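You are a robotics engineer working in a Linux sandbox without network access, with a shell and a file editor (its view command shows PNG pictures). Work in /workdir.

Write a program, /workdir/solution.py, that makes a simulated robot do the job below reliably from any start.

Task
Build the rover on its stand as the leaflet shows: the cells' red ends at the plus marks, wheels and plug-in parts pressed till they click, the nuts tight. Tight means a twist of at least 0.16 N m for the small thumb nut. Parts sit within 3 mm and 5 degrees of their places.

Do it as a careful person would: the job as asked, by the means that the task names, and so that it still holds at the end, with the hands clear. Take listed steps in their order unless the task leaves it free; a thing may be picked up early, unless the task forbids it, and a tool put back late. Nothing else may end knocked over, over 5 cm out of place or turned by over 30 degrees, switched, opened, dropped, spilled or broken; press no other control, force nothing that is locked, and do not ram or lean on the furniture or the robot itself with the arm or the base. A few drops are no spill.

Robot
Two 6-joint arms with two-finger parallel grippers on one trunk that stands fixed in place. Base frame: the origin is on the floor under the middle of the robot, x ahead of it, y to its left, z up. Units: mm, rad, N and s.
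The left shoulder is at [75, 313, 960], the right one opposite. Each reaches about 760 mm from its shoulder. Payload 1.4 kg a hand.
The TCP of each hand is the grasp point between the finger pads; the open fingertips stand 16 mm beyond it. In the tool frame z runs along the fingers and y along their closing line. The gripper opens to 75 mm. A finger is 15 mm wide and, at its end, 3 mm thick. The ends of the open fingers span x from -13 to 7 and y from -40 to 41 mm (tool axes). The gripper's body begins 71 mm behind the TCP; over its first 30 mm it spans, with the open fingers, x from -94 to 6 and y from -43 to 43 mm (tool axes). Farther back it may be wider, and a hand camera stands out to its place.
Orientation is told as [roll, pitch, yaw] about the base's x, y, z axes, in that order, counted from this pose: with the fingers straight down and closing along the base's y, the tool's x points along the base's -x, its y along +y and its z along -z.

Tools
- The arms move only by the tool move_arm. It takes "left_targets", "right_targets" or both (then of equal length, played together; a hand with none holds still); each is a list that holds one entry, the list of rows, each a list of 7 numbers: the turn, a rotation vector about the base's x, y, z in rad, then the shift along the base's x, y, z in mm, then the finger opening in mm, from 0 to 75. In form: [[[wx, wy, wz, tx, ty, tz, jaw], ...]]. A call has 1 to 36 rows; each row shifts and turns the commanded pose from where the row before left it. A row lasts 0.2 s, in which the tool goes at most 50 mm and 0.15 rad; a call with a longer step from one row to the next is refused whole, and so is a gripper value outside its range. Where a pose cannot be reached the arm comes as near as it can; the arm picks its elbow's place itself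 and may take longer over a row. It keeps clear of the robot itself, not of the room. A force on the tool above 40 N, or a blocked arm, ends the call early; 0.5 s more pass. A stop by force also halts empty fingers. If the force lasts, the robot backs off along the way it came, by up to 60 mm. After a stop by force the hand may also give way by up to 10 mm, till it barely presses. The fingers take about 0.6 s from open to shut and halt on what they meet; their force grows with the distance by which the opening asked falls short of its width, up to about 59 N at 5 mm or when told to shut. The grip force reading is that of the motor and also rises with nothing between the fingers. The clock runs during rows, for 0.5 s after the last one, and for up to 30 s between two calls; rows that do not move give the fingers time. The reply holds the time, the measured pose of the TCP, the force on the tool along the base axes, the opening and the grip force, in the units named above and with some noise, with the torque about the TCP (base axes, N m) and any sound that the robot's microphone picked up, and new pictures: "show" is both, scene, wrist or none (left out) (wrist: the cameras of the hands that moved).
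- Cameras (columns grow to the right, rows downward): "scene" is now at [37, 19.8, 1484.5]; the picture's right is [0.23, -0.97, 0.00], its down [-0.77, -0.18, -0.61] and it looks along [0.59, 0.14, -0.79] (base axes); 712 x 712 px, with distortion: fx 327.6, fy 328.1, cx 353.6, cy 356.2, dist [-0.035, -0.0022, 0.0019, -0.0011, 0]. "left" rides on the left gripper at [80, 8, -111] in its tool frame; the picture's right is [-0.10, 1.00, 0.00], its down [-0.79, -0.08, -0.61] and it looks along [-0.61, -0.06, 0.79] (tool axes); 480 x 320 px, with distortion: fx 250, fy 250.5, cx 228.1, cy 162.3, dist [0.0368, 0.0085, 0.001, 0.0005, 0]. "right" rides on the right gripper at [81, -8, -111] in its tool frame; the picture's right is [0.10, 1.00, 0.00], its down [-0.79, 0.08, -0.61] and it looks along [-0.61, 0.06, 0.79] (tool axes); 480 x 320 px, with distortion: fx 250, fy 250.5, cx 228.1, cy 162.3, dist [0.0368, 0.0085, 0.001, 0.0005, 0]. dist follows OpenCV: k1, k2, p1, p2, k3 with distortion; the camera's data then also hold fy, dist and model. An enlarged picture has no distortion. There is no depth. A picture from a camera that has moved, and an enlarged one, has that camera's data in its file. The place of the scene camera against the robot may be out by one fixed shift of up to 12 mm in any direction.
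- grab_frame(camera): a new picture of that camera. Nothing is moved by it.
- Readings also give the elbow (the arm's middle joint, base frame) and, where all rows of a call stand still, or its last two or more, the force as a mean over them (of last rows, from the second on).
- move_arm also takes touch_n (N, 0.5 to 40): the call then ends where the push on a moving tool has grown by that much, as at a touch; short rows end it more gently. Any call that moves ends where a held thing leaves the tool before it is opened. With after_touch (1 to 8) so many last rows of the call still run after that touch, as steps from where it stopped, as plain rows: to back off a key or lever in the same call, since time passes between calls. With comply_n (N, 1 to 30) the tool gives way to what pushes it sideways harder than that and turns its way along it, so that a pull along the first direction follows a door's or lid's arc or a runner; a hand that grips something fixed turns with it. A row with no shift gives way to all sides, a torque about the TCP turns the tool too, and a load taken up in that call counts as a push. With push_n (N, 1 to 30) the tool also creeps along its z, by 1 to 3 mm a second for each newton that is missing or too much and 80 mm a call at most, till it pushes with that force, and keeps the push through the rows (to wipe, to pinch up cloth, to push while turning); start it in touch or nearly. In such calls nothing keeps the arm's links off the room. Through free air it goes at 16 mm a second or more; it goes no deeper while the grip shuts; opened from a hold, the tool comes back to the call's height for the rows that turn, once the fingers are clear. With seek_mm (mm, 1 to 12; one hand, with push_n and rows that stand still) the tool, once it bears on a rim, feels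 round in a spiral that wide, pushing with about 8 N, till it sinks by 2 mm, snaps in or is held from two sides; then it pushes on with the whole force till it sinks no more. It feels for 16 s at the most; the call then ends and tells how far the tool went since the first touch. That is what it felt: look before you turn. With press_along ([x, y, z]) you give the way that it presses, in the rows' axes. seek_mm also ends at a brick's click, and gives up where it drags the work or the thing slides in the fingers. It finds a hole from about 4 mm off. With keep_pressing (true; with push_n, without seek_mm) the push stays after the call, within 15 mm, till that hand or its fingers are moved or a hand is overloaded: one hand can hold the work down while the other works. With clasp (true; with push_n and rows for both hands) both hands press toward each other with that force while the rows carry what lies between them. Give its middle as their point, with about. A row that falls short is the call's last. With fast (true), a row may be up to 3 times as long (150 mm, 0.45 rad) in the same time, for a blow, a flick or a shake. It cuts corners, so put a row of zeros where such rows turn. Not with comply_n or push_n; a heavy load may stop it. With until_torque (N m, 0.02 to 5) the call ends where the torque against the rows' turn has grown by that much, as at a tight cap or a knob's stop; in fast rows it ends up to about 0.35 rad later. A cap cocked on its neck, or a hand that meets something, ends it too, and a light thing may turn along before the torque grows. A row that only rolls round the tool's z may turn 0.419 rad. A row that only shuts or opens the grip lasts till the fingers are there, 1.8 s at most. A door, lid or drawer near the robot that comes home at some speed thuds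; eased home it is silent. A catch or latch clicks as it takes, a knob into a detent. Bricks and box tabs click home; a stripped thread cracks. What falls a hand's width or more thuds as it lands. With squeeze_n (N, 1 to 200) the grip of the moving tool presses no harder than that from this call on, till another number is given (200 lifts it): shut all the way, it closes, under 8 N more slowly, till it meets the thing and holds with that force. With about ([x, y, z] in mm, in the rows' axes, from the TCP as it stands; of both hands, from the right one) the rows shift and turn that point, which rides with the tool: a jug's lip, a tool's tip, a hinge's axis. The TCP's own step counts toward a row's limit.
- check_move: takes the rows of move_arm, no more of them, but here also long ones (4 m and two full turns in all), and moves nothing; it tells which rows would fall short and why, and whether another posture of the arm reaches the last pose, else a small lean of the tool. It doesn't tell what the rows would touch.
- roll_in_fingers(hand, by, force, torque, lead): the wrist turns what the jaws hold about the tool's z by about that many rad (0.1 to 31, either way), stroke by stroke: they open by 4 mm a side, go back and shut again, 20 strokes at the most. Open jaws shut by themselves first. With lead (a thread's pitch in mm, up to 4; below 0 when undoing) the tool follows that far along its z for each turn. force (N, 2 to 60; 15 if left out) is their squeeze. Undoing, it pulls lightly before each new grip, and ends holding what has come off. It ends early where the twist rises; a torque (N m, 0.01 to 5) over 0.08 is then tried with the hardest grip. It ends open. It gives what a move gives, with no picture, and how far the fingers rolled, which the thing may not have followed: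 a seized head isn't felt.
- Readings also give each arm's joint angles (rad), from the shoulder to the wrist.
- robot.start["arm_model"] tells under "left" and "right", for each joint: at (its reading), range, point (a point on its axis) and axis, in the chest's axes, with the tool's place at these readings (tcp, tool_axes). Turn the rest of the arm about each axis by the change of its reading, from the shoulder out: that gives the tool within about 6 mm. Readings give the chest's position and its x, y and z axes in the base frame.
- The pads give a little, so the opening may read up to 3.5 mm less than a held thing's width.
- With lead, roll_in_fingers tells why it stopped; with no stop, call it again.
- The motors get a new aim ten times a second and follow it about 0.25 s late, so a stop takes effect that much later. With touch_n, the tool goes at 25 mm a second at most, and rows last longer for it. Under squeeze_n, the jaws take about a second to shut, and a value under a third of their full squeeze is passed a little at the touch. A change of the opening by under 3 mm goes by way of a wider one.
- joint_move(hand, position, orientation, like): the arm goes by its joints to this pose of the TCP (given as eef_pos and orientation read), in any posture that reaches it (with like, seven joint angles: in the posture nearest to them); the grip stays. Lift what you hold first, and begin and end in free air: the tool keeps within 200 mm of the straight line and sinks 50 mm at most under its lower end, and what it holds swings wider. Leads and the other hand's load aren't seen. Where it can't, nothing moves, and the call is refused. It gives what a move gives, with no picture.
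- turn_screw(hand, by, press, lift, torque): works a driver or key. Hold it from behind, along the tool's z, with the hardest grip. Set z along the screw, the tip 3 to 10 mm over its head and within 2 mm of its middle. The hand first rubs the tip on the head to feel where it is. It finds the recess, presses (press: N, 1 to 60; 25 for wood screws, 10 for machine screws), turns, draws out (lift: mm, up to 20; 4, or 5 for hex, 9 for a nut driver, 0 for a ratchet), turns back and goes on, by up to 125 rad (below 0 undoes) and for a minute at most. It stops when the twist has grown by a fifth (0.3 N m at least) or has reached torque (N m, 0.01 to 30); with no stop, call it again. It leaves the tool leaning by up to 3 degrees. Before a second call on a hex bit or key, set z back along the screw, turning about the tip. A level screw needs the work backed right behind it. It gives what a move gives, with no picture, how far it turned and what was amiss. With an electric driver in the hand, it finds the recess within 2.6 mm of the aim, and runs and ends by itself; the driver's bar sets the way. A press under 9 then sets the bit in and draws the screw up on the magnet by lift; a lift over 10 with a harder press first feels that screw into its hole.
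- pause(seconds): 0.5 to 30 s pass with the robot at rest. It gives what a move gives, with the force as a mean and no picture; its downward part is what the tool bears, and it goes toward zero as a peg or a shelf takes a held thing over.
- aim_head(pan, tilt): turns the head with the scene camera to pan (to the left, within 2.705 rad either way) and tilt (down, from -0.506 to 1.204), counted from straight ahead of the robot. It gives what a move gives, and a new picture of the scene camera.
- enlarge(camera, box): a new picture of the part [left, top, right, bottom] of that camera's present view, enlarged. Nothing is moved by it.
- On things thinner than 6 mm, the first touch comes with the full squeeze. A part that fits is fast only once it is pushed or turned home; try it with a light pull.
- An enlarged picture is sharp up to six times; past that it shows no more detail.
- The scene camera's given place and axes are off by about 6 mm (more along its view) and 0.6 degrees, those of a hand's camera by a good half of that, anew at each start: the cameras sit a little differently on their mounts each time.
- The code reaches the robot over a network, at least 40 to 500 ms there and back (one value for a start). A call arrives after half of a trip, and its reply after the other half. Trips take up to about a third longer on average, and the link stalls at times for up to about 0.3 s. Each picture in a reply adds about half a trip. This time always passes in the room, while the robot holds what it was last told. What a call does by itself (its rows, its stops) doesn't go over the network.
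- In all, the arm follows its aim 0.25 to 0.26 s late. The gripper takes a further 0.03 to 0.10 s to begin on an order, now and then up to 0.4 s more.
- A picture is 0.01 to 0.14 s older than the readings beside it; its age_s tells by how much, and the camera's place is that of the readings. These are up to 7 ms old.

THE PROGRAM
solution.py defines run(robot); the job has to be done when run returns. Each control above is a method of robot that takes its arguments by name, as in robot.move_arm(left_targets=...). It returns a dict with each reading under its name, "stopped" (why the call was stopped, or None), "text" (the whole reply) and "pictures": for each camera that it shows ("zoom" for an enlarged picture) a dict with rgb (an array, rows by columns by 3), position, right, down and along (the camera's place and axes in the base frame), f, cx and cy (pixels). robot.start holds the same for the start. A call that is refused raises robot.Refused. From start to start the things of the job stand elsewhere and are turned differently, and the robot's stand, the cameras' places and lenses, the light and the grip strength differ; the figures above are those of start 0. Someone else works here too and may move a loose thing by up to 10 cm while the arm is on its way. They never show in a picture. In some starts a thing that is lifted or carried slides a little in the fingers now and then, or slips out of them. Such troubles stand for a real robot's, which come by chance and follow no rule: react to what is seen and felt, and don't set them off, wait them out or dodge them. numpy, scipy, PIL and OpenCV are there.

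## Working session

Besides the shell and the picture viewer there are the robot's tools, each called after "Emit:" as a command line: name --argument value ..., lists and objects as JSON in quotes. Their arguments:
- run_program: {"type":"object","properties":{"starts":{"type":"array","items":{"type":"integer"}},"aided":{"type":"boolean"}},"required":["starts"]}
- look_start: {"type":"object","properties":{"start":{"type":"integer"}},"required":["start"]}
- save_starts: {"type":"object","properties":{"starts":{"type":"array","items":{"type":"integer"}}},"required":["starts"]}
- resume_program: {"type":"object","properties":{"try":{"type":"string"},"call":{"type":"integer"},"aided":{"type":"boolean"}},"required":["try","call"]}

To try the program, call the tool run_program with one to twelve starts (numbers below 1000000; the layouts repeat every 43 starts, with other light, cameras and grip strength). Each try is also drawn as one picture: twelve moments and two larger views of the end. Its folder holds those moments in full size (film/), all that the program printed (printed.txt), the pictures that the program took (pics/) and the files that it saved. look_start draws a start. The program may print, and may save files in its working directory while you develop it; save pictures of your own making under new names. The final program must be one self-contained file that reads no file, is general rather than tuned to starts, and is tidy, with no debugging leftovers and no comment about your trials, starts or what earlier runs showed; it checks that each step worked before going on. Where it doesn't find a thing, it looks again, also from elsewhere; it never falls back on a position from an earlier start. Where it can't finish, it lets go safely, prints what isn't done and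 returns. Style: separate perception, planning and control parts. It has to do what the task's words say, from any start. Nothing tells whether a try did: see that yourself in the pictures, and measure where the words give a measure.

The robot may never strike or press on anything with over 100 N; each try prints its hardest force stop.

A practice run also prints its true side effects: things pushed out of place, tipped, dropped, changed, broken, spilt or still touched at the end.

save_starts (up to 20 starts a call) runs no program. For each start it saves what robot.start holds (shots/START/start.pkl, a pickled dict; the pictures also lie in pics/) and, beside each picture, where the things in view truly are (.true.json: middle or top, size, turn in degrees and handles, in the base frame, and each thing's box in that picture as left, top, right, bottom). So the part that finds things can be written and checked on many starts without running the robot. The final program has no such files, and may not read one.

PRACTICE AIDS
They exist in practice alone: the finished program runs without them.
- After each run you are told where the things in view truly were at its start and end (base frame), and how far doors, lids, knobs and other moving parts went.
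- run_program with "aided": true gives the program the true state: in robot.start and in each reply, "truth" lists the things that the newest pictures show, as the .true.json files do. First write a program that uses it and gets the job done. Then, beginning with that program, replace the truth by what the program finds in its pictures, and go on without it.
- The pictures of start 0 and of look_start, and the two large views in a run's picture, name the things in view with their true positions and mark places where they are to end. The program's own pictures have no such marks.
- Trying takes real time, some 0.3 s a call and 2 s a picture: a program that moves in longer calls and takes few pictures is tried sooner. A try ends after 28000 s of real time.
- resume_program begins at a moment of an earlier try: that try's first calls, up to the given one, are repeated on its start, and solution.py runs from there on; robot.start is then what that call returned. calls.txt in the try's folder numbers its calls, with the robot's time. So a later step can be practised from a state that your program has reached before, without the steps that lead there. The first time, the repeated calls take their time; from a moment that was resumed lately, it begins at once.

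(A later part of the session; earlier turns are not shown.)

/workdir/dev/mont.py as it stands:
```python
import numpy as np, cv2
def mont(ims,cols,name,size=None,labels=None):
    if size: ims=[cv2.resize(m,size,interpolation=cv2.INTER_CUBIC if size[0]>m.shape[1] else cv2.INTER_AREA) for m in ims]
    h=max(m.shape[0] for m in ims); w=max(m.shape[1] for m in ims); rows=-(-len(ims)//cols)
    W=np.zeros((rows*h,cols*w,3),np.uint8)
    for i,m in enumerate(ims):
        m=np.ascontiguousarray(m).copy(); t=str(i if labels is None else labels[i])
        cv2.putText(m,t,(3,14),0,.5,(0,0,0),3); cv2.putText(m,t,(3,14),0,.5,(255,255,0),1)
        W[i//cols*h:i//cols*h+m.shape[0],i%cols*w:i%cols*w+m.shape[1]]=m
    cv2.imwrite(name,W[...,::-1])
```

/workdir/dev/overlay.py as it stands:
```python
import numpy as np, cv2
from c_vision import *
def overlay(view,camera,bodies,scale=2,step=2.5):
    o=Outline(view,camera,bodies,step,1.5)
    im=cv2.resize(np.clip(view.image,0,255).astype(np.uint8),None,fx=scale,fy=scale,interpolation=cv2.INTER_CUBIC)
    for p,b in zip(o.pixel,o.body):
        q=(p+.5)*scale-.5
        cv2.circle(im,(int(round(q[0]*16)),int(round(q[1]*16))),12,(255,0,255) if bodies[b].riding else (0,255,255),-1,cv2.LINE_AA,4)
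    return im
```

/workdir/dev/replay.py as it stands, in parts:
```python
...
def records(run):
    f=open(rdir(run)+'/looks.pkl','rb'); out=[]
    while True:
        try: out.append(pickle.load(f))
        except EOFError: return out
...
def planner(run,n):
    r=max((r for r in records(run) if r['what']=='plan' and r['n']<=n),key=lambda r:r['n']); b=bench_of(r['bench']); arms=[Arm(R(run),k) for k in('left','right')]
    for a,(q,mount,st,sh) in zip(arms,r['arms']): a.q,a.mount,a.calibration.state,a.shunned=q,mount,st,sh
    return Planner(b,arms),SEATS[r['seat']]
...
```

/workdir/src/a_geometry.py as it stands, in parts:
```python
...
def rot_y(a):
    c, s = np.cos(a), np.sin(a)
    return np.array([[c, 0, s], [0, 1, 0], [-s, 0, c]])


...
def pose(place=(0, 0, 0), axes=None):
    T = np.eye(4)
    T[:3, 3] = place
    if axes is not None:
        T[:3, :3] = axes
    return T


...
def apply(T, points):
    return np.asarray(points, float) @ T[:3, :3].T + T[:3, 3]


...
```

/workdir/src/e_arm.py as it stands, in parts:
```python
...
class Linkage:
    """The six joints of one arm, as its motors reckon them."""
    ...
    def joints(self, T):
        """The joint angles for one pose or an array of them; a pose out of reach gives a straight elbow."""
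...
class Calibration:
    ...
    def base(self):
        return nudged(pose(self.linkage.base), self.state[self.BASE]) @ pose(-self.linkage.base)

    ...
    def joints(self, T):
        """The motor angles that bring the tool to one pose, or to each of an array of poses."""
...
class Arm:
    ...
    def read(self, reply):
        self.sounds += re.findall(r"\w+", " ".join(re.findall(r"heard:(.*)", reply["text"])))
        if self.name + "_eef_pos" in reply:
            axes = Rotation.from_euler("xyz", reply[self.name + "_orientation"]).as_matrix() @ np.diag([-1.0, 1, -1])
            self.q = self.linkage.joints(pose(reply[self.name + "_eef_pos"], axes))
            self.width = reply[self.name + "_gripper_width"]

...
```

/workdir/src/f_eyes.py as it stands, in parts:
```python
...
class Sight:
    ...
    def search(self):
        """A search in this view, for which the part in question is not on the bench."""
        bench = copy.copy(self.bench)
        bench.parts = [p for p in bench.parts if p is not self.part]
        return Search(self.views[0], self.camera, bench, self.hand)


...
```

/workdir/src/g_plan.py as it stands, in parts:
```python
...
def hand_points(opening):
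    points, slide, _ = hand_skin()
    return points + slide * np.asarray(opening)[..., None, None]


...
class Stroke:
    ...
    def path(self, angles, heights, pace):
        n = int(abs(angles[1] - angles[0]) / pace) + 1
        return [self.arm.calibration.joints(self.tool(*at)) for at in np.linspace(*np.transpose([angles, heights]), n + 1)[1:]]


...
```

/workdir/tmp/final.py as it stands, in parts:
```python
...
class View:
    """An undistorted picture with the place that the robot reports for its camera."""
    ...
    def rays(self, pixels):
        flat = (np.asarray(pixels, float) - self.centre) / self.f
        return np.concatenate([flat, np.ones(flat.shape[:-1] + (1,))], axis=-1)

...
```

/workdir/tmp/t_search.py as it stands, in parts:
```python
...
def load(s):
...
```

```bash
cd /workdir; grep -v "  look l\|  look r" runs/016_start1/log.txt | cut -c1-200 | awk 'NR<=14 || /line sensor|caster/' | head -50
```

```text
13 found deck [406.6 -239.0 763.5] 1.00 True 1.69
13 found motor [217.2 -130.4 767.2] 1.00 True 1.36
13 found wheel [233.6 -258.2 782.5] 1.00 True 1.76
13 found distance sensor [404.4 -111.1 771.9] 1.00 True 1.46
13 found control module [345.9 -111.1 764.3] 1.00 True 1.18
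13 found caster [201.7 137.6 777.6] 1.00 True 1.77
13 found beacon [457.1 -111.0 769.0] 1.00 True 1.61
13 found nut [288.1 -100.8 761.1] -1.00 True 1.55
13 found nut [287.9 -161.6 761.1] -1.00 True 1.50
13 found nut [287.9 -222.4 761.1] -1.00 True 1.48
13 found spacer [375.6 272.7 778.6] 1.00 True 1.37
13 found spacer [496.7 312.0 778.6] 1.00 True 1.42
13 found spacer [327.5 313.9 778.6] 1.00 True 1.34
13 === surveyed t 9 cpu 43 real 153
47 found line sensor [166.6 375.6 764.6] 1.00 True 1.36
105 !! line sensor: no hand can get at the line sensor or its place
105 !! line sensor: no hand can get at the line sensor or its place
105 !! line sensor: no hand can get at the line sensor or its place
105 !! line sensor: no hand can get at the line sensor or its place
105 !! line sensor: no hand can get at the line sensor or its place
105 !! line sensor: no hand can get at the line sensor or its place
105 !! line sensor: no hand can get at the line sensor or its place
105 !! line sensor: no hand can get at the line sensor or its place
105 !! line sensor: no hand can get at the line sensor or its place
105 !! line sensor: no hand can get at the line sensor or its place
105 !! line sensor: no hand can get at the line sensor or its place
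105 !! line sensor: no hand can get at the line sensor or its place
105 !! line sensor: no hand can get at the line sensor or its place
105 !! line sensor: no hand can get at the line sensor or its place
105 === line sensor FAILED t 199 cpu 81 real 691
105 carry caster left cost 0.3 w27 +12 +8 (0, 0, 51, 0.32) (0, 0, 52, 0.32) from [202. 138. 764.]
110 locate caster <0.1 0.1 0.0 | 0.2 0.0 0.2> True [np.float64(0.51)] 102
113 locate caster <0.0 -0.0 -0.0 | 0.1 -0.1 0.0> True [np.float64(0.0)] 106
113 !! caster: the caster is not where it was
125 found caster [201.9 137.3 777.6] 1.00 True 1.76
125 carry caster left cost 0.3 w27 +12 +8 (0, 0, 52, 0.32) (0, 0, 52, 0.32) from [202. 137. 765.]
130 locate caster <0.0 0.0 0.0 | -0.2 0.3 0.4> True [np.float64(0.54), np.float64(0.49), np.float64(0.5), np.float64(0.53)] 104
133 locate caster <0.0 -0.0 0.0 | 0.2 -0.2 -0.0> True [np.float64(0.0)] 107
133 !! caster: the caster is not where it was
145 found caster [201.9 137.3 777.6] 1.00 True 1.77
145 carry caster right cost 0.3 w27 +12 +8 (0, 0, 51, 0.32) (0, 0, 51, 0.32) from [202. 137. 765.]
150 locate caster <-0.1 -0.0 -0.0 | 0.2 0.1 0.1> True [np.float64(0.98), np.float64(0.98), np.float64(0.98), np.float64(0.98), np.float64(0.54), np.float64(0.51)] 88
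153 locate caster <0.1 0.1 0.0 | 0.1 0.0 0.1> True [np.float64(0.24)] 110
153 !! caster: the caster is not where it was
165 found caster [201.9 137.4 777.6] 1.00 True 1.77
165 carry caster right cost 0.3 w27 +12 +8 (0, 0, 51, 0.32) (0, 0, 51, 0.32) from [202. 137. 765.]
170 locate caster <-0.1 0.1 -0.0 | -0.1 0.1 0.4> True [np.float64(0.98), np.float64(0.98), np.float64(0.98), np.float64(0.98), np.float64(0.5), np.float64(0.41)] 91
173 locate caster <0.0 -0.0 0.0 | 0.0 0.1 0.0> True [np.float64(0.24)] 109
173 !! caster: the caster is not where it was
185 found caster [201.9 137.4 777.6] 1.00 True 1.77
```

```bash
cd /workdir; cat dev/replay.py; cat > tmp/lim.py <<'EOF'
import sys,pickle; sys.path[:0]=['/workdir/dev','/workdir/src']
from replay import *
np.set_printoptions(precision=3,suppress=True,linewidth=170)
st=pickle.load(open('shots/12/start.pkl','rb')) if os.path.exists('shots/12/start.pkl') else None
print(st['arm_model']['left']['range'],st['arm_model']['right']['range'])
for r in records('16/12'):
    if r['what']=='look' and 90<r['n']<106: print(r['n'],r['q'])
    if r['what']=='plan' and 90<r['n']<125: print('plan',r['n'],r['arms'][0][0])
EOF
python3 tmp/lim.py; grep -h "out of reach\|fall short" runs/*/log.txt | grep -o "joint [0-9] at its end\|[a-z ]*own body[a-z ]*\|too far[a-z ]*" | sort | uniq -c
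```

```text
"""Offline access to a run's looks: python3 dev/replay.py RUN n1 n2 ... draws tmp/ov.png"""
import sys,os,pickle,json,glob; sys.path[:0]=['/workdir/dev','/workdir/src']
from h_work import *
import rig
from rig import fmt
from overlay import overlay
from mont import mont
np.set_printoptions(precision=2,suppress=True,linewidth=160)
def quiet(f=lambda *a:print(' ',*map(fmt,a))):
    for m in list(sys.modules.values()):
        if getattr(m,'__file__',None) and m.__file__.startswith('/workdir/src'): m.note=f
quiet()
KINDS={s.kind.name:s.kind for s in STEPS}; SEATS={s.name:s for s in STEPS}
def rdir(run): a,b=run.split('/'); return f'/workdir/runs/{int(a):03d}_start{b}'
def records(run):
    f=open(rdir(run)+'/looks.pkl','rb'); out=[]
    while True:
        try: out.append(pickle.load(f))
        except EOFError: return out
def picture(run,k):
    f=sorted(glob.glob(f'{rdir(run)}/pics/*.png'),key=lambda f:int(os.path.basename(f).split('_')[0]))[k-1]; p=json.load(open(f[:-3]+'json')); p['rgb']=cv2.imread(f)[...,::-1]; return p
def bench_of(s):
    b=Bench(s['chassis']); b.front=s['front']; b.trays=[Body(TRAYS[k].shape,T) for k,T in s['trays']]
    b.obstacles=[Body(Shape([Solid(p,WHITE)]),np.eye(4),weight=0) for p in s['obstacles']]
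    for k,T,seat,level,rough in s['parts']:
        p=Part(KINDS[k],T,level,rough); p.seat=SEATS.get(seat); b.parts.append(p)
    return b
class R:
    def __init__(s,run): s.start=pickle.load(open(f"/workdir/shots/{run.split('/')[1]}/start.pkl" if os.path.exists(f"/workdir/shots/{run.split('/')[1]}") else '/workdir/shots/0/start.pkl','rb'))
def sight(run,n,recs=None):
    recs=recs or records(run); r=max((r for r in recs if r['what']=='look' and r['n']<=n),key=lambda r:r['n'])
    s=object.__new__(Sight); s.bench=bench_of(r['bench']); s.rec=r
    s.views=[View(picture(run,k)) for k in range(r['pic']-r['views']+1,r['pic']+1)]
    class A: width=r['width']; mount=r['mount']
    s.part=None if r['part'] is None else s.bench.parts[r['part']]; s.camera=r['camera']; s.hand=hand_bodies(A,inverse(r['mount']),True); s.sure=r['ok']
    later=min([x['n'] for x in recs if x['what']=='look' and x['n']>r['n']]+[1e9])
    s.fits=[x for x in recs if x['what']=='fit' and r['n']<=x['n']<later]
    return s
def planner(run,n):
    r=max((r for r in records(run) if r['what']=='plan' and r['n']<=n),key=lambda r:r['n']); b=bench_of(r['bench']); arms=[Arm(R(run),k) for k in('left','right')]
    for a,(q,mount,st,sh) in zip(arms,r['arms']): a.q,a.mount,a.calibration.state,a.shunned=q,mount,st,sh
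    return Planner(b,arms),SEATS[r['seat']]
def draw(s,plain=False):
    if s.fits: s.part.pose=max(s.fits,key=lambda f:f['support'])['pose']
    B=[Body(b.shape,b.pose,weight=b.weight) for b in s.bench.bodies()]+s.hand
    return [v.image if plain else overlay(v,s.camera,B,1,6) for v in s.views]
if __name__=='__main__':
    ims=[]; L=[]; run=None; plain=False; only=None
    for a in sys.argv[1:]:
        if '/' in a: run=a; recs=records(run)
        elif a=='plain': plain=not plain
        elif a in('wide','zoom','both'): only=a
        else:
            d=draw(sight(run,int(a),recs),plain); d=d[:1] if only=='wide' else d[-1:] if only=='zoom' else d; ims+=d; L+=[f'{run} {a}']*len(d)
    mont(ims,2 if len(ims)<5 else 3 if len(ims)<10 else 4,'/workdir/tmp/ov.png',(480,320) if len(ims)>4 else (660,440),L)
[[-2.58309, 3.01942], [-1.53589, 2.05949], [0.0, 0.0], [0.03491, 3.05433], [-1.53589, 1.53589], [0.03491, 3.10669], [-2.05949, 2.05949]] [[-2.58309, 3.01942], [-1.53589, 2.05949], [0.0, 0.0], [0.03491, 3.05433], [-1.53589, 1.53589], [0.03491, 3.10669], [-2.05949, 2.05949]]
92 [ 0.698  0.953  1.049  1.128  1.931 -1.718]
plan 92 [ 0.698  0.953  1.049  1.128  1.931 -1.718]
98 [-0.149  1.23   0.705  0.979  1.218  1.951]
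101 [-0.148  1.246  0.746  0.932  1.219  1.952]
plan 107 [-0.152  1.262  0.671  1.006  1.21   1.955]
plan 110 [-0.153  1.25   0.677  1.002  1.212  1.955]
plan 113 [-0.153  1.254  0.667  1.01   1.212  1.954]
plan 116 [-0.154  1.255  0.64   1.025  1.211  1.953]
plan 119 [-0.154  1.255  0.638  1.027  1.211  1.952]
plan 122 [-0.154  1.251  0.658  1.014  1.213  1.955]
     16 joint 6 at its end
```

```bash
cd /workdir; cat > tmp/lim.py <<'EOF'
import sys,pickle; sys.path[:0]=['/workdir/dev','/workdir/src']
from replay import *
np.set_printoptions(precision=3,suppress=True,linewidth=170)
st=pickle.load(open('shots/12/start.pkl','rb'))
L=Linkage(st,'right'); axes=Rotation.from_euler("xyz",[-0.098,-0.538,-1.067]).as_matrix()@np.diag([-1.0,1,-1]); print(L.joints(pose([357.5,-82.7,758.1],axes)))
for s in (0,1,2,4,5,6,7,8,9,10,11,12):
    recs=records(f'16/{s}'); r=[r for r in recs if r['what']=='plan'][-1]
    Q=np.array([r['q'] for r in recs if r['what']=='look'])
    print(s,r['arms'][0][2][:6],r['arms'][1][2][:6],Q[:,5].min().round(3),Q[:,5].max().round(3),Q[:,3].max().round(3),Q[:,3].min().round(3))
# check_move data
out=pickle.load(open(glob.glob('runs/012_start*/body.pkl')[0],'rb')) if glob.glob('runs/012_start*/body.pkl') else None
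print(glob.glob('runs/*/body.pkl'))
EOF
python3 tmp/lim.py
```

```text
[0.745 0.796 1.653 0.941 2.062 1.901]
0 [-0.003 -0.007  0.005 -0.054 -0.034 -0.026] [-0.007  0.003  0.     0.112  0.004 -0.011] -1.766 1.94 1.3 0.557
1 [ 0.005  0.004 -0.002 -0.008  0.029  0.021] [ 0.003  0.    -0.005  0.021  0.003 -0.056] -1.842 1.712 1.272 0.344
2 [-0.003 -0.    -0.003  0.002  0.007  0.078] [-0.003  0.004 -0.001  0.015 -0.014  0.001] -1.064 1.938 1.136 0.377
4 [-0.003 -0.01   0.005 -0.066  0.045 -0.046] [ 0.006 -0.001  0.002 -0.021 -0.016 -0.053] -1.847 1.778 1.106 -0.057
5 [-0.014  0.005 -0.002  0.019 -0.05   0.012] [ 0.002 -0.005  0.011  0.001  0.     0.003] -1.333 1.858 1.253 0.35
6 [-0.003  0.013 -0.002  0.005 -0.025 -0.043] [-0.009  0.008 -0.018 -0.054 -0.029  0.024] -1.802 1.999 1.179 0.465
7 [ 0.001  0.002 -0.005  0.014  0.007 -0.044] [-0.002 -0.004 -0.004 -0.033 -0.01   0.088] -1.477 2.012 1.083 0.099
8 [ 0.001 -0.002  0.005 -0.033  0.005 -0.002] [-0.01   0.001 -0.005  0.069 -0.036  0.031] -1.873 1.933 1.277 0.346
9 [ 0.004  0.013  0.004  0.04  -0.001 -0.026] [-0.005 -0.005 -0.001 -0.02   0.008 -0.042] -1.884 1.955 1.225 0.242
10 [-0.012  0.001 -0.004  0.078 -0.038 -0.146] [ 0.003  0.003 -0.007  0.033  0.021  0.097] -1.946 1.779 1.318 0.101
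11 [ 0.007  0.01   0.002  0.032  0.04  -0.025] [-0.004 -0.005 -0.002 -0.084 -0.005  0.02 ] -1.881 1.478 1.119 0.24
12 [ 0.005 -0.001 -0.     0.014  0.027  0.157] [-0.003  0.002 -0.003  0.003 -0.007 -0.003] -1.718 1.952 1.157 0.291
['runs/015_start3/body.pkl']
```

```bash
cd /workdir; python3 dev/replay.py 16/1 wide plain 47 110 113 153; python3 - <<'EOF'
import sys; sys.path[:0]=['/workdir/dev']
from replay import *
for r in records('16/1'):
    if r['what']=='look' and r['n'] in (47,110,113,150,153): print(r['n'],r['camera'][:3,3],r['camera'][:3,2])
print(r['bench']['chassis'][:3,3],r['bench']['front'],[T[:3,3] for k,T in r['bench']['trays']])
EOF
ls runs/016_start1/pics | head -5; ls runs/016_start1/film | head -20
```

```text
47 [ 230.4   220.49 1003.48] [ 0.32  0.12 -0.94]
110 [116.91 127.76 944.68] [ 0.63  0.03 -0.78]
113 [116.89 127.39 919.6 ] [ 0.61  0.05 -0.79]
150 [129.95 102.1  989.29] [ 0.55  0.28 -0.78]
153 [130.17 103.22 919.71] [ 0.56  0.27 -0.79]
000_left.json
000_left.png
000_right.json
000_right.png
000_scene.json
00_0s.png
01_53s.png
02_78s.png
03_105s.png
04_137s.png
05_171s.png
06_226s.png
07_287s.png
08_366s.png
09_435s.png
10_549s.png
11_667s.pngTraceback (most recent call last):
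  File "<stdin>", line 5, in <module>
KeyError: 'bench'
```

View /workdir/tmp/ov.png

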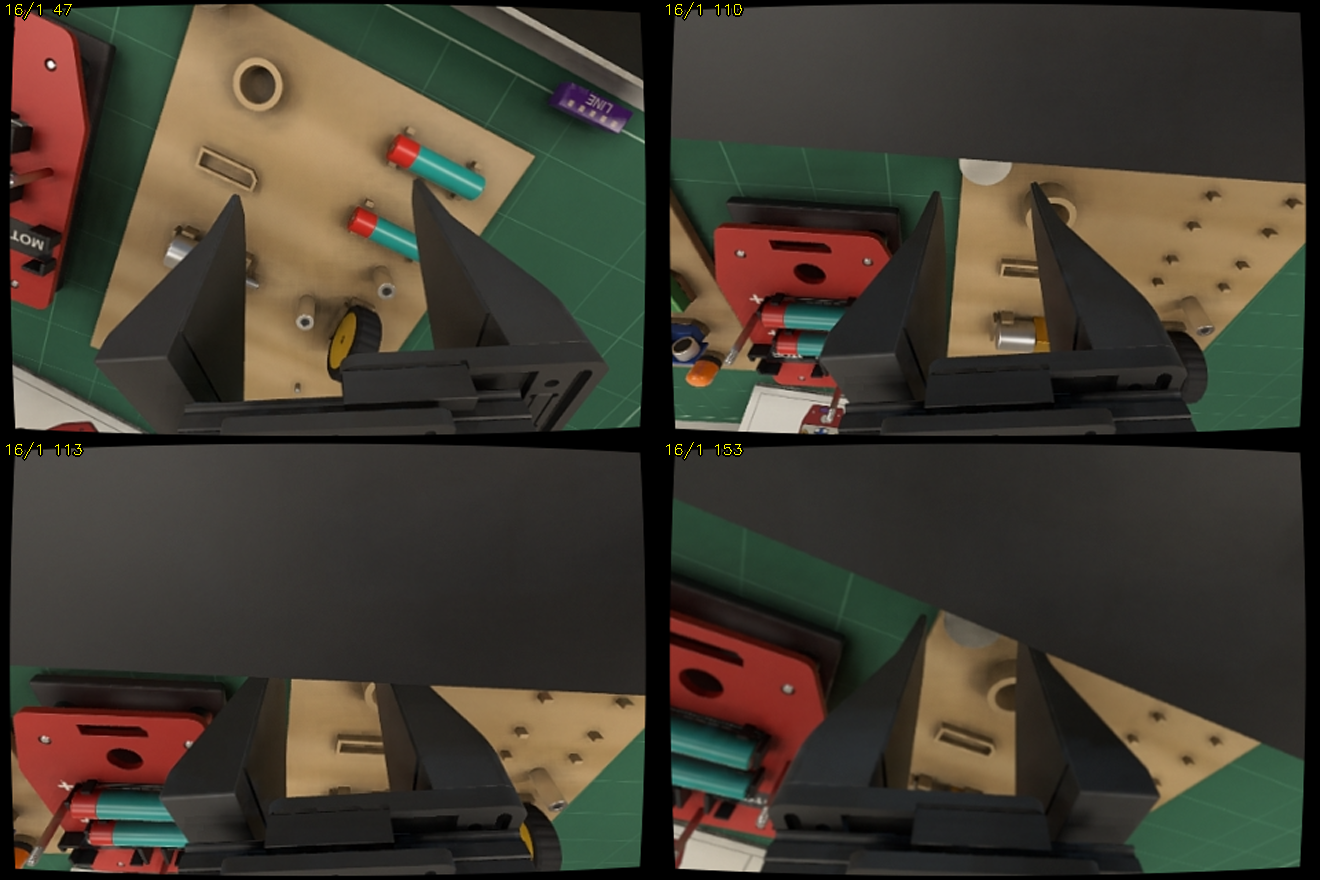

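```bash
cd /workdir; python3 - <<'EOF'
import sys; sys.path[:0]=['/workdir/dev']
from replay import *
fs=sorted(glob.glob('runs/016_start1/pics/*scene.png')); print(fs[:3])
a=cv2.imread(fs[1])[...,::-1]; b=cv2.imread('runs/016_start1/film/07_287s.png')[...,::-1]; print(a.shape,b.shape)
b=cv2.resize(b,(int(b.shape[1]*712/b.shape[0]),712))
cv2.imwrite('tmp/ov.png',np.hstack([a,b])[...,::-1])
r=[r for r in records('16/1') if r['what']=='plan'][0]
print(r['bench']['chassis'][:3,3],r['bench']['front'],[T[:3,3] for k,T in r['bench']['trays']])
for s in range(20):
    f=glob.glob(f'shots/{s}/pics/*scene.true.json')
    if f:
        t=json.load(open(f[0])); t=t if isinstance(t,list) else t.get('things',t)
        m=[(x['name'],x.get('middle') or x.get('top')) for x in t]
        ch=[v for n,v in m if 'chassis' in n]; low=min(((v[0],n) for n,v in m if v),default=None); print(s,ch,low)
EOF
```

```text
['runs/016_start1/pics/000_scene.png', 'runs/016_start1/pics/004_scene.png']
(712, 712, 3) (400, 640, 3)
[359.61  28.55 789.92] 181.61396554320822 [array([455.88, 181.03, 764.52])]
0 [] None
1 [] None
2 [] None
3 [] None
4 [] None
5 [] None
6 [] None
7 [] None
8 [] None
9 [] None
10 [] None
11 [] None
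12 [] None
13 [] None
14 [] None
15 [] None
16 [] None
17 [] None
18 [] None
19 [] None
```

View /workdir/tmp/ov.png

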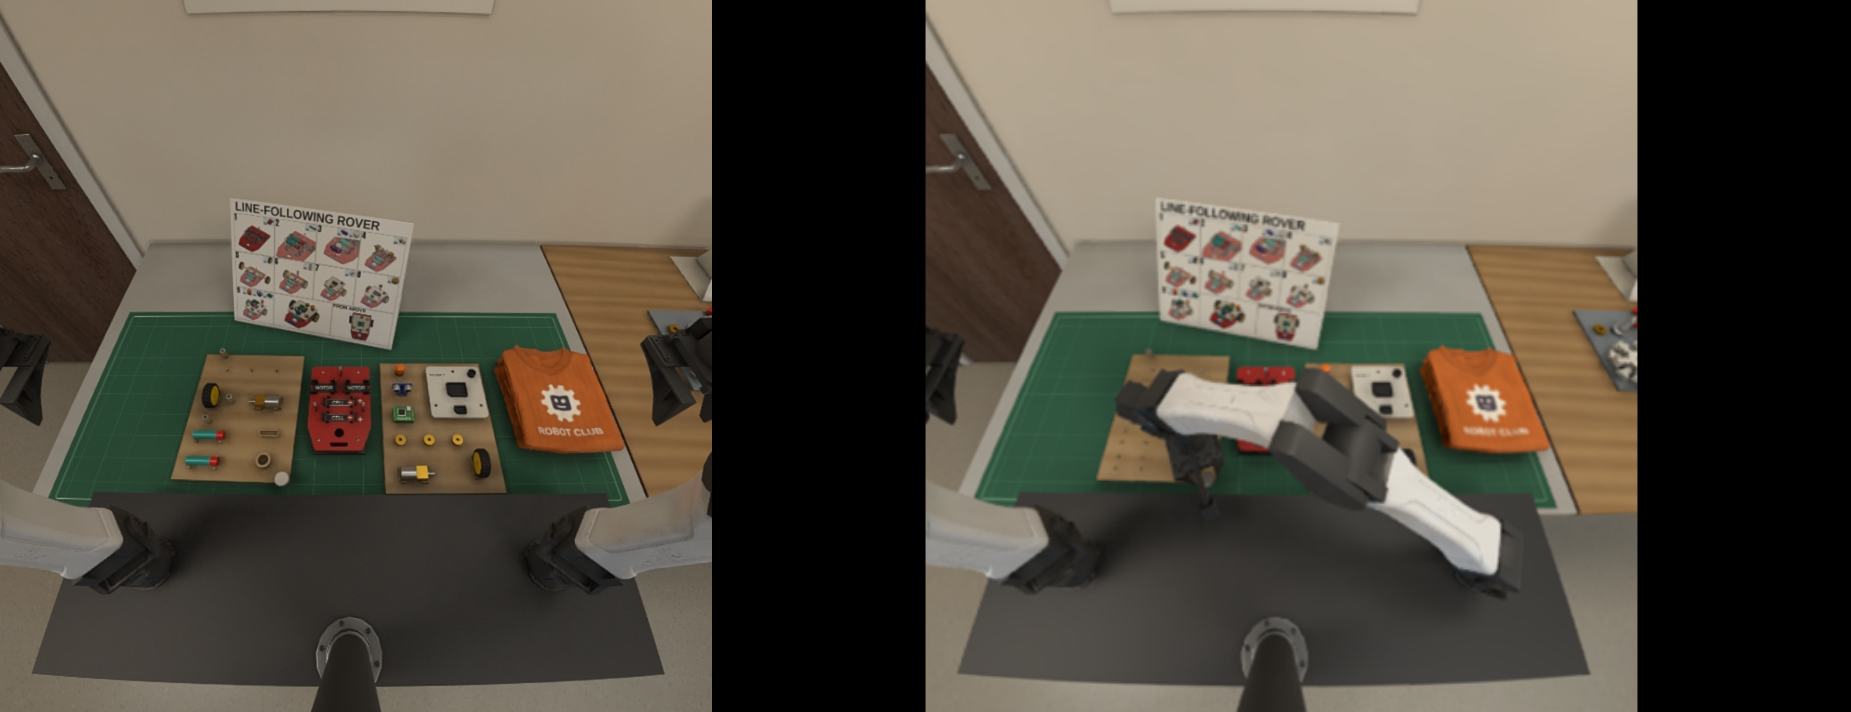

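```bash
cd /workdir; cat > tmp/slab.py <<'EOF'
import sys,pickle; sys.path[:0]=['/workdir/dev','/workdir/src']
from replay import *
f='runs/016_start1/pics/004_scene.png'; p=json.load(open(f[:-3]+'json')); p['rgb']=cv2.imread(f)[...,::-1]; v=View(p)
raw=np.array([[93,493],[350,493],[606,493],[33,674],[664,673]],float)
lens=np.array([[p['f'],0,p['cx']],[0,p['fy'],p['cy']],[0,0,1]])
u=cv2.undistortPoints(raw[:,None],lens,np.array(p['dist']))[:,0]; rays=np.c_[u,np.ones(5)]@v.reported[:3,:3].T
for z in (860,880,893): print(z,(v.reported[:3,3]+rays*((z-v.reported[2,3])/rays[:,2:]))[:,:2].round().tolist())
out=pickle.load(open('runs/015_start3/body.pkl','rb'))
import collections; C=collections.Counter(); S=[]
for name,path,text in out:
    m=re.search(r"fall short: rows? ([\d, ]+)",text); rows=list(map(int,re.findall(r'\d+',m.group(1)))) if m else []
    why=re.search(r'\(row \d+: ([^;]*);',text); C[why.group(1) if why else None]+=1
    if rows and min(rows)<8: continue
    if why and 'joint' in why.group(1): continue
    k=min(rows) if rows else None
    S.append((path[k-1] if k else path[-1],path[k] if k else None,why.group(1) if why else None))
print(C,len(S))
for ok,bad,why in sorted(S,key=lambda s:s[0][2,3]):
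    if bad is None: continue
    P=apply(bad,hand_points(40)); lo=P[P[:,2]<885]; hi=P[(P[:,2]<905)&(P[:,2]>860)]
    print(bad[:3,3].round(),'minx below 885',lo[:,0].min(initial=999).round(),'at z',lo[lo[:,0].argmin(),2].round() if len(lo) else None,' slab band',hi[:,0].min(initial=999).round(),why)
print('free')
for ok,bad,why in sorted(S,key=lambda s:s[0][2,3]):
    if bad is None:
        P=apply(ok,hand_points(40)); lo=P[P[:,2]<885]; hi=P[(P[:,2]<895)&(P[:,2]>870)]
        if lo[:,0].min(initial=999)<165: print(ok[:3,3].round(),lo[:,0].min().round(),lo[lo[:,0].argmin(),2].round(),hi[:,0].min(initial=999).round())
EOF
python3 tmp/slab.py
```

```text
860 [[151.0, 448.0], [155.0, 6.0], [151.0, -435.0], [-95.0, 446.0], [-94.0, -435.0]]
880 [[147.0, 433.0], [151.0, 6.0], [147.0, -421.0], [-90.0, 431.0], [-89.0, -421.0]]
893 [[145.0, 424.0], [149.0, 6.0], [145.0, -412.0], [-88.0, 422.0], [-87.0, -412.0]]
Counter({"the arm would meet the robot's body": 125, None: 15}) 140
[250. -69. 750.] minx below 885 142.0 at z 841.0  slab band 178.0 the arm would meet the robot's body
[210. 140. 750.] minx below 885 169.0 at z 861.0  slab band 169.0 the arm would meet the robot's body
[190. 403. 750.] minx below 885 157.0 at z 870.0  slab band 157.0 the arm would meet the robot's body
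[240. 292. 750.] minx below 885 173.0 at z 795.0  slab band 197.0 the arm would meet the robot's body
[220. 282. 750.] minx below 885 151.0 at z 841.0  slab band 152.0 the arm would meet the robot's body
[180. 416. 750.] minx below 885 87.0 at z 852.0  slab band 87.0 the arm would meet the robot's body
[300. -19. 750.] minx below 885 145.0 at z 800.0  slab band 169.0 the arm would meet the robot's body
[240.  22. 750.] minx below 885 133.0 at z 865.0  slab band 130.0 the arm would meet the robot's body
[200. 318. 750.] minx below 885 167.0 at z 801.0  slab band 212.0 the arm would meet the robot's body
[210. 135. 750.] minx below 885 175.0 at z 849.0  slab band 180.0 the arm would meet the robot's body
[250. -68. 750.] minx below 885 145.0 at z 880.0  slab band 145.0 the arm would meet the robot's body
[160. 465. 750.] minx below 885 44.0 at z 870.0  slab band 44.0 the arm would meet the robot's body
[210. 105. 750.] minx below 885 176.0 at z 806.0  slab band 182.0 the arm would meet the robot's body
[210. 181. 750.] minx below 885 172.0 at z 838.0  slab band 172.0 the arm would meet the robot's body
[240. 337. 750.] minx below 885 139.0 at z 879.0  slab band 139.0 the arm would meet the robot's body
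[190. 373. 750.] minx below 885 152.0 at z 867.0  slab band 152.0 the arm would meet the robot's body
[280.  10. 750.] minx below 885 148.0 at z 869.0  slab band 143.0 the arm would meet the robot's body
[260.  -9. 750.] minx below 885 145.0 at z 859.0  slab band 158.0 the arm would meet the robot's body
[280. 129. 750.] minx below 885 154.0 at z 859.0  slab band 160.0 the arm would meet the robot's body
[240. -27. 750.] minx below 885 144.0 at z 850.0  slab band 144.0 the arm would meet the robot's body
[ 200. -312.  750.] minx below 885 114.0 at z 853.0  slab band 114.0 the arm would meet the robot's body
[ 200. -347.  750.] minx below 885 173.0 at z 747.0  slab band 180.0 the arm would meet the robot's body
[ 170. -337.  750.] minx below 885 91.0 at z 861.0  slab band 91.0 the arm would meet the robot's body
[ 200. -242.  750.] minx below 885 163.0 at z 765.0  slab band 182.0 the arm would meet the robot's body
[ 190. -376.  750.] minx below 885 163.0 at z 745.0  slab band 186.0 the arm would meet the robot's body
[270. 108. 750.] minx below 885 152.0 at z 866.0  slab band 149.0 the arm would meet the robot's body
[ 230. -409.  750.] minx below 885 140.0 at z 885.0  slab band 140.0 the arm would meet the robot's body
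[ 230. -305.  750.] minx below 885 156.0 at z 882.0  slab band 156.0 the arm would meet the robot's body
[ 230. -378.  750.] minx below 885 164.0 at z 805.0  slab band 173.0 the arm would meet the robot's body
[280. -68. 750.] minx below 885 154.0 at z 837.0  slab band 158.0 the arm would meet the robot's body
[ 250. -211.  750.] minx below 885 143.0 at z 818.0  slab band 177.0 the arm would meet the robot's body
[ 220. -256.  750.] minx below 885 169.0 at z 771.0  slab band 190.0 the arm would meet the robot's body
[ 270. -104.  750.] minx below 885 155.0 at z 858.0  slab band 156.0 the arm would meet the robot's body
[240. 108. 750.] minx below 885 171.0 at z 837.0  slab band 174.0 the arm would meet the robot's body
[ 220. -252.  750.] minx below 885 164.0 at z 876.0  slab band 163.0 the arm would meet the robot's body
[ 220. -294.  750.] minx below 885 170.0 at z 858.0  slab band 170.0 the arm would meet the robot's body
[230. -64. 750.] minx below 885 148.0 at z 867.0  slab band 144.0 the arm would meet the robot's body
[210.  99. 750.] minx below 885 141.0 at z 828.0  slab band 191.0 the arm would meet the robot's body
[ 230. -288.  750.] minx below 885 177.0 at z 819.0  slab band 185.0 the arm would meet the robot's body
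[ 210. -416.  750.] minx below 885 169.0 at z 864.0  slab band 169.0 the arm would meet the robot's body
[ 200. -330.  750.] minx below 885 169.0 at z 802.0  slab band 185.0 the arm would meet the robot's body
[270. -53. 750.] minx below 885 139.0 at z 875.0  slab band 134.0 the arm would meet the robot's body
[ 180. -368.  750.] minx below 885 113.0 at z 864.0  slab band 113.0 the arm would meet the robot's body
[ 220. -309.  750.] minx below 885 162.0 at z 864.0  slab band 162.0 the arm would meet the robot's body
[210. 344. 790.] minx below 885 166.0 at z 863.0  slab band 163.0 the arm would meet the robot's body
[220. 352. 790.] minx below 885 110.0 at z 879.0  slab band 107.0 the arm would meet the robot's body
[170. 194. 790.] minx below 885 155.0 at z 777.0  slab band 87.0 the arm would meet the robot's body
[170.  89. 790.] minx below 885 159.0 at z 777.0  slab band 79.0 the arm would meet the robot's body
[170. 251. 790.] minx below 885 159.0 at z 776.0  slab band 79.0 the arm would meet the robot's body
[270. 114. 790.] minx below 885 153.0 at z 881.0  slab band 151.0 the arm would meet the robot's body
[180. 406. 790.] minx below 885 74.0 at z 877.0  slab band 72.0 the arm would meet the robot's body
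[310. -31. 790.] minx below 885 150.0 at z 836.0  slab band 185.0 the arm would meet the robot's body
[260. 372. 790.] minx below 885 149.0 at z 873.0  slab band 145.0 the arm would meet the robot's body
[170. 347. 790.] minx below 885 75.0 at z 883.0  slab band 75.0 the arm would meet the robot's body
[240.  57. 790.] minx below 885 164.0 at z 873.0  slab band 161.0 the arm would meet the robot's body
[190. 319. 790.] minx below 885 105.0 at z 881.0  slab band 105.0 the arm would meet the robot's body
[200. 320. 790.] minx below 885 167.0 at z 836.0  slab band 113.0 the arm would meet the robot's body
[180. -31. 790.] minx below 885 131.0 at z 884.0  slab band 89.0 the arm would meet the robot's body
[200. 195. 790.] minx below 885 162.0 at z 854.0  slab band 108.0 the arm would meet the robot's body
[230. 264. 790.] minx below 885 125.0 at z 875.0  slab band 121.0 the arm would meet the robot's body
[230. 179. 790.] minx below 885 147.0 at z 883.0  slab band 146.0 the arm would meet the robot's body
[210.  62. 790.] minx below 885 166.0 at z 879.0  slab band 165.0 the arm would meet the robot's body
[200. 290. 790.] minx below 885 103.0 at z 876.0  slab band 101.0 the arm would meet the robot's body
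[190. 104. 790.] minx below 885 163.0 at z 785.0  slab band 173.0 the arm would meet the robot's body
[ 170. -266.  790.] minx below 885 158.0 at z 787.0  slab band 139.0 the arm would meet the robot's body
[ 240. -262.  790.] minx below 885 170.0 at z 829.0  slab band 175.0 the arm would meet the robot's body
[ 180. -157.  790.] minx below 885 61.0 at z 874.0  slab band 56.0 the arm would meet the robot's body
[ 190. -340.  790.] minx below 885 117.0 at z 872.0  slab band 117.0 the arm would meet the robot's body
[180. -59. 790.] minx below 885 159.0 at z 846.0  slab band 86.0 the arm would meet the robot's body
[ 210. -295.  790.] minx below 885 177.0 at z 830.0  slab band 182.0 the arm would meet the robot's body
[ 220. -283.  790.] minx below 885 166.0 at z 884.0  slab band 161.0 the arm would meet the robot's body
[ 280. -412.  790.] minx below 885 130.0 at z 883.0  slab band 123.0 the arm would meet the robot's body
[ 220. -326.  790.] minx below 885 165.0 at z 882.0  slab band 152.0 the arm would meet the robot's body
[ 280. -347.  790.] minx below 885 140.0 at z 878.0  slab band 140.0 the arm would meet the robot's body
[190.  46. 790.] minx below 885 167.0 at z 849.0  slab band 110.0 the arm would meet the robot's body
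[ 180. -202.  790.] minx below 885 123.0 at z 885.0  slab band 104.0 the arm would meet the robot's body
[ 190. -233.  790.] minx below 885 166.0 at z 777.0  slab band 147.0 the arm would meet the robot's body
[ 230. -338.  790.] minx below 885 164.0 at z 871.0  slab band 161.0 the arm would meet the robot's body
[280. 106. 790.] minx below 885 125.0 at z 882.0  slab band 115.0 the arm would meet the robot's body
[ 220. -463.  790.] minx below 885 120.0 at z 880.0  slab band 115.0 the arm would meet the robot's body
[180.  71. 790.] minx below 885 159.0 at z 847.0  slab band 97.0 the arm would meet the robot's body
[290.  45. 790.] minx below 885 98.0 at z 881.0  slab band 98.0 the arm would meet the robot's body
[190. 275. 850.] minx below 885 167.0 at z 836.0  slab band 169.0 the arm would meet the robot's body
[200. 288. 850.] minx below 885 173.0 at z 845.0  slab band 174.0 the arm would meet the robot's body
[210. 326. 850.] minx below 885 174.0 at z 877.0  slab band 146.0 the arm would meet the robot's body
[190. 123. 850.] minx below 885 165.0 at z 884.0  slab band 162.0 the arm would meet the robot's body
[210. 255. 850.] minx below 885 138.0 at z 885.0  slab band 129.0 the arm would meet the robot's body
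[200. 425. 850.] minx below 885 170.0 at z 882.0  slab band 166.0 the arm would meet the robot's body
[200.  -8. 850.] minx below 885 146.0 at z 883.0  slab band 125.0 the arm would meet the robot's body
[210. 193. 850.] minx below 885 153.0 at z 880.0  slab band 131.0 the arm would meet the robot's body
[200. 369. 850.] minx below 885 156.0 at z 884.0  slab band 143.0 the arm would meet the robot's body
[140. 450. 850.] minx below 885 103.0 at z 884.0  slab band 94.0 the arm would meet the robot's body
[190. 179. 850.] minx below 885 128.0 at z 883.0  slab band 111.0 the arm would meet the robot's body
[190. 445. 850.] minx below 885 163.0 at z 883.0  slab band 160.0 the arm would meet the robot's body
[190. 455. 850.] minx below 885 127.0 at z 885.0  slab band 105.0 the arm would meet the robot's body
[180.  80. 850.] minx below 885 162.0 at z 878.0  slab band 159.0 the arm would meet the robot's body
[190.   9. 850.] minx below 885 164.0 at z 842.0  slab band 168.0 the arm would meet the robot's body
[160. 167. 850.] minx below 885 144.0 at z 884.0  slab band 138.0 the arm would meet the robot's body
[ 200. -165.  850.] minx below 885 75.0 at z 885.0  slab band 70.0 the arm would meet the robot's body
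[ 260. -390.  850.] minx below 885 150.0 at z 877.0  slab band 132.0 the arm would meet the robot's body
[190.  44. 850.] minx below 885 58.0 at z 883.0  slab band 46.0 the arm would meet the robot's body
[180. -64. 850.] minx below 885 156.0 at z 879.0  slab band 156.0 the arm would meet the robot's body
[ 170. -140.  850.] minx below 885 155.0 at z 880.0  slab band 151.0 the arm would meet the robot's body
[ 200. -433.  850.] minx below 885 107.0 at z 884.0  slab band 90.0 the arm would meet the robot's body
[ 280. -147.  850.] minx below 885 132.0 at z 871.0  slab band 118.0 the arm would meet the robot's body
[ 200. -171.  850.] minx below 885 161.0 at z 884.0  slab band 154.0 the arm would meet the robot's body
[ 210. -338.  850.] minx below 885 165.0 at z 883.0  slab band 159.0 the arm would meet the robot's body
[ 200. -151.  850.] minx below 885 152.0 at z 884.0  slab band 146.0 the arm would meet the robot's body
[ 190. -271.  850.] minx below 885 161.0 at z 883.0  slab band 159.0 the arm would meet the robot's body
[200.   1. 850.] minx below 885 164.0 at z 884.0  slab band 156.0 the arm would meet the robot's body
[240. 298. 900.] minx below 885 205.0 at z 884.0  slab band 141.0 the arm would meet the robot's body
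[150. 408. 900.] minx below 885 128.0 at z 885.0  slab band 97.0 the arm would meet the robot's body
[150. 232. 900.] minx below 885 159.0 at z 883.0  slab band 129.0 the arm would meet the robot's body
[160. 349. 900.] minx below 885 178.0 at z 883.0  slab band 135.0 the arm would meet the robot's body
[150. 325. 900.] minx below 885 128.0 at z 884.0  slab band 124.0 the arm would meet the robot's body
[190. 303. 900.] minx below 885 170.0 at z 883.0  slab band 163.0 the arm would meet the robot's body
[140. 157. 900.] minx below 885 121.0 at z 883.0  slab band 106.0 the arm would meet the robot's body
[170. 381. 900.] minx below 885 158.0 at z 885.0  slab band 147.0 the arm would meet the robot's body
[ 200. -271.  900.] minx below 885 179.0 at z 884.0  slab band 98.0 the arm would meet the robot's body
[ 140. -362.  900.] minx below 885 140.0 at z 884.0  slab band 130.0 the arm would meet the robot's body
[ 180. -320.  900.] minx below 885 158.0 at z 884.0  slab band 115.0 the arm would meet the robot's body
[ 210. -225.  900.] minx below 885 205.0 at z 883.0  slab band 198.0 the arm would meet the robot's body
[ 170. -302.  900.] minx below 885 181.0 at z 882.0  slab band 148.0 the arm would meet the robot's body
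[ 160. -241.  900.] minx below 885 150.0 at z 884.0  slab band 135.0 the arm would meet the robot's body
[ 160. -193.  900.] minx below 885 144.0 at z 885.0  slab band 119.0 the arm would meet the robot's body
free
[140. 169. 900.] 137.0 884.0 125.0
[140. 129. 900.] 133.0 885.0 124.0
[140. -16. 900.] 133.0 885.0 128.0
[140. 217. 900.] 151.0 884.0 121.0
[140. 110. 900.] 152.0 883.0 123.0
[140.   8. 900.] 153.0 882.0 117.0
[140.  21. 900.] 118.0 884.0 116.0
[140. -98. 900.] 155.0 883.0 114.0
[140.  58. 900.] 120.0 884.0 114.0
[140.  45. 900.] 128.0 884.0 125.0
[ 140. -431.  900.] 147.0 885.0 116.0
[ 140. -475.  900.] 122.0 882.0 112.0
[ 140. -471.  900.] 117.0 885.0 113.0
[140. -80. 900.] 136.0 884.0 128.0
[140. -36. 900.] 117.0 885.0 116.0
```

```bash
cd /workdir; ls shots/1 shots/1/pics; python3 - <<'EOF'
import json,glob
f=glob.glob('/workdir/shots/1/pics/*scene*.true.json')[0]; print(open(f).read()[:600])
EOF
```

```text
shots/1:
pics
start.pkl

shots/1/pics:
000_left.json
000_left.png
000_left.true.json
000_right.json
000_right.png
000_right.true.json
000_scene.json
000_scene.png
000_scene.true.json
{"time_s": 0.0, "things": [{"name": "gear motor", "centre": [378.0, 194.0, 762.0], "size": [25.0, 25.0, 69.0], "yaw": -92.0, "tilt": 90, "foot_top_z": [750.0, 775.0], "box": [293, 325, 324, 343]}, {"name": "gear motor", "centre": [222.0, -132.0, 762.0], "size": [25.0, 25.0, 69.0], "yaw": -89.0, "tilt": 90, "foot_top_z": [750.0, 775.0], "box": [426, 423, 462, 442]}, {"name": "spacer", "centre": [504.0, 308.0, 764.0], "size": [12.0, 12.0, 28.0], "yaw": 8.0, "tilt": 0, "foot_top_z": [750.0, 778.0]}, {"name": "spacer", "centre": [335.0, 310.0, 764.0], "size": [12.0, 12.0, 28.0], "yaw": -83.0, "til
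```

```bash
cd /workdir; python3 - <<'EOF'
import json,glob
for s in range(20):
    T={}
    for f in glob.glob(f'/workdir/shots/{s}/pics/*.true.json'):
        for x in json.load(open(f))['things']:
            if 'centre' in x: T[(x['name'],tuple(x['centre']))]=x
    L=sorted(T.values(),key=lambda x:x['centre'][0]); ch=[x['centre'] for x in L if 'chassis' in x['name']]
    print(s,len(L),ch,[(x['name'],x['centre'],x['tilt']) for x in L[:2]],'...',[(x['name'],x['centre'][:2]) for x in L if x['name'] in('spacer','ball caster','line sensor')][-1:])
EOF
```

```text
0 16 [] [('ball caster', [378.0, 35.0, 753.0], 0), ('spacer', [390.0, 364.0, 746.0], 90)] ... [('spacer', [617.0, 326.0])]
1 16 [] [('ball caster', [209.0, 134.0, 763.0], 0), ('gear motor', [222.0, -132.0, 762.0], 90)] ... [('spacer', [504.0, 308.0])]
2 16 [] [('rover cell', [320.0, 211.0, 759.0], 9), ('gear motor', [336.0, -235.0, 762.0], 90)] ... [('spacer', [618.0, 197.0])]
3 16 [] [('ball caster', [232.0, 122.0, 753.0], 0), ('gear motor', [254.0, -188.0, 762.0], 90)] ... [('spacer', [555.0, 282.0])]
4 16 [] [('control module', [267.0, -430.0, 751.0], 5), ('line sensor', [279.0, 222.0, 755.0], 19)] ... [('spacer', [611.0, 219.0])]
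5 16 [] [('rover cell', [272.0, 214.0, 759.0], 9), ('gear motor', [312.0, -241.0, 762.0], 90)] ... [('spacer', [599.0, 199.0])]
6 16 [] [('gear motor', [373.0, -127.0, 762.0], 90), ('rover cell', [381.0, 320.0, 759.0], 9)] ... [('spacer', [660.0, 313.0])]
7 16 [] [('gear motor', [380.0, -194.0, 762.0], 90), ('rover cell', [381.0, 270.0, 759.0], 9)] ... [('ball caster', [637.0, 203.0])]
8 16 [] [('spacer', [329.0, 160.0, 754.0], 0), ('ball caster', [363.0, -59.0, 753.0], 0)] ... [('spacer', [559.0, 139.0])]
9 16 [] [('gear motor', [349.0, -191.0, 762.0], 90), ('drive wheel', [364.0, -317.0, 778.0], 90)] ... [('spacer', [676.0, 279.0])]
10 16 [] [('spacer', [326.0, 340.0, 754.0], 0), ('rover cell', [381.0, 270.0, 759.0], 9)] ... [('ball caster', [663.0, 159.0])]
11 16 [] [('rover cell', [264.0, 362.0, 759.0], 9), ('ball caster', [279.0, 67.0, 753.0], 0)] ... [('spacer', [543.0, 353.0])]
12 16 [] [('rover cell', [375.0, 315.0, 759.0], 9), ('ball caster', [375.0, 249.0, 763.0], 0)] ... [('spacer', [698.0, 301.0])]
13 16 [] [('ball caster', [312.0, 195.0, 753.0], 0), ('gear motor', [384.0, -243.0, 762.0], 90)] ... [('spacer', [693.0, 195.0])]
14 16 [] [('rover cell', [281.0, 220.0, 759.0], 9), ('gear motor', [304.0, -231.0, 762.0], 90)] ... [('spacer', [560.0, 206.0])]
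15 16 [] [('rover cell', [320.0, 144.0, 759.0], 9), ('gear motor', [357.0, -292.0, 762.0], 90)] ... [('spacer', [653.0, 150.0])]
16 16 [] [('ball caster', [219.0, 178.0, 753.0], 0), ('gear motor', [267.0, -123.0, 762.0], 90)] ... [('spacer', [567.0, 332.0])]
17 16 [] [('line sensor', [230.0, 157.0, 755.0], 20), ('gear motor', [274.0, -280.0, 762.0], 90)] ... [('spacer', [598.0, 146.0])]
18 16 [] [('spacer', [317.0, 296.0, 754.0], 0), ('rover cell', [381.0, 270.0, 759.0], 9)] ... [('spacer', [652.0, 242.0])]
19 16 [] [('ball caster', [332.0, 10.0, 753.0], 0), ('spacer', [350.0, 239.0, 764.0], 0)] ... [('spacer', [566.0, 229.0])]
```

```bash
cd /workdir; python3 - <<'EOF'
import sys; sys.path[:0]=['/workdir/dev']
from replay import *
for s in (0,1,2,4,5,6,7,8,9,10,11,12):
    recs=[r for r in records(f'16/{s}') if r['what']=='plan']; r=recs[0]
    T=[x for f in glob.glob(f'/workdir/shots/{s}/pics/*.true.json') for x in json.load(open(f))['things'] if x['name']=='drive wheel']
    W=[p[1][:3,3] for p in r['bench']['parts'] if p[0]=='wheel']
    off=np.mean([min((w-np.array(t['centre']) for t in T),key=length) for w in W],axis=0)
    P,_=planner(f'16/{s}',r['n']); est=[]
    for a in P.arms:
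        q=a.linkage.joints(pose((300,-200*a.linkage.sign,850),rot_y(np.pi))); est.append(apply(a.calibration.base(),(155,-200*a.linkage.sign,860))-(155,-200*a.linkage.sign,860))
    print(s,off.round(),est[0].round(),est[1].round(),np.mean(est,axis=0).round(), round(r['bench']['front']))
EOF
```

```text
0 [  1. -11.   9.] [-9. -8.  5.] [21. -8.  5.] [ 6. -8.  5.] 362
1 [-5.  2.  9.] [-9.  3. 13.] [-1.  7. 11.] [-5.  5. 12.] 182
2 [6. 3. 9.] [2. 0. 5.] [10.  2.  7.] [6. 1. 6.] 264
4 [12. 10.  3.] [-8.  0.  1.] [10.  7. -0.] [1. 4. 1.] 267
5 [-3.  2.  6.] [1. 4. 3.] [3. 1. 6.] [2. 2. 5.] 204
6 [-1. -4.  4.] [ 5. -2.  3.] [-15.   1.  -8.] [-5. -1. -3.] 308
7 [4. 2. 5.] [ 8. -2. -0.] [-5.  2.  0.] [ 1. -0.  0.] 312
8 [-5.  2.  5.] [-10.  -1.  -1.] [13.  2.  3.] [1. 0. 1.] 304
9 [ 2. -3. 13.] [13. -4. 11.] [-7.  3.  7.] [ 3. -0.  9.] 313
10 [-2. 10.  2.] [12.  7.  5.] [8. 7. 1.] [10.  7.  3.] 303
11 [ 1. -2.  7.] [ 8. -5.  8.] [-26.  -1.  -5.] [-9. -3.  2.] 211
12 [ 7. -0. 12.] [10. -1.  8.] [7. 3. 5.] [8. 1. 6.] 315
```

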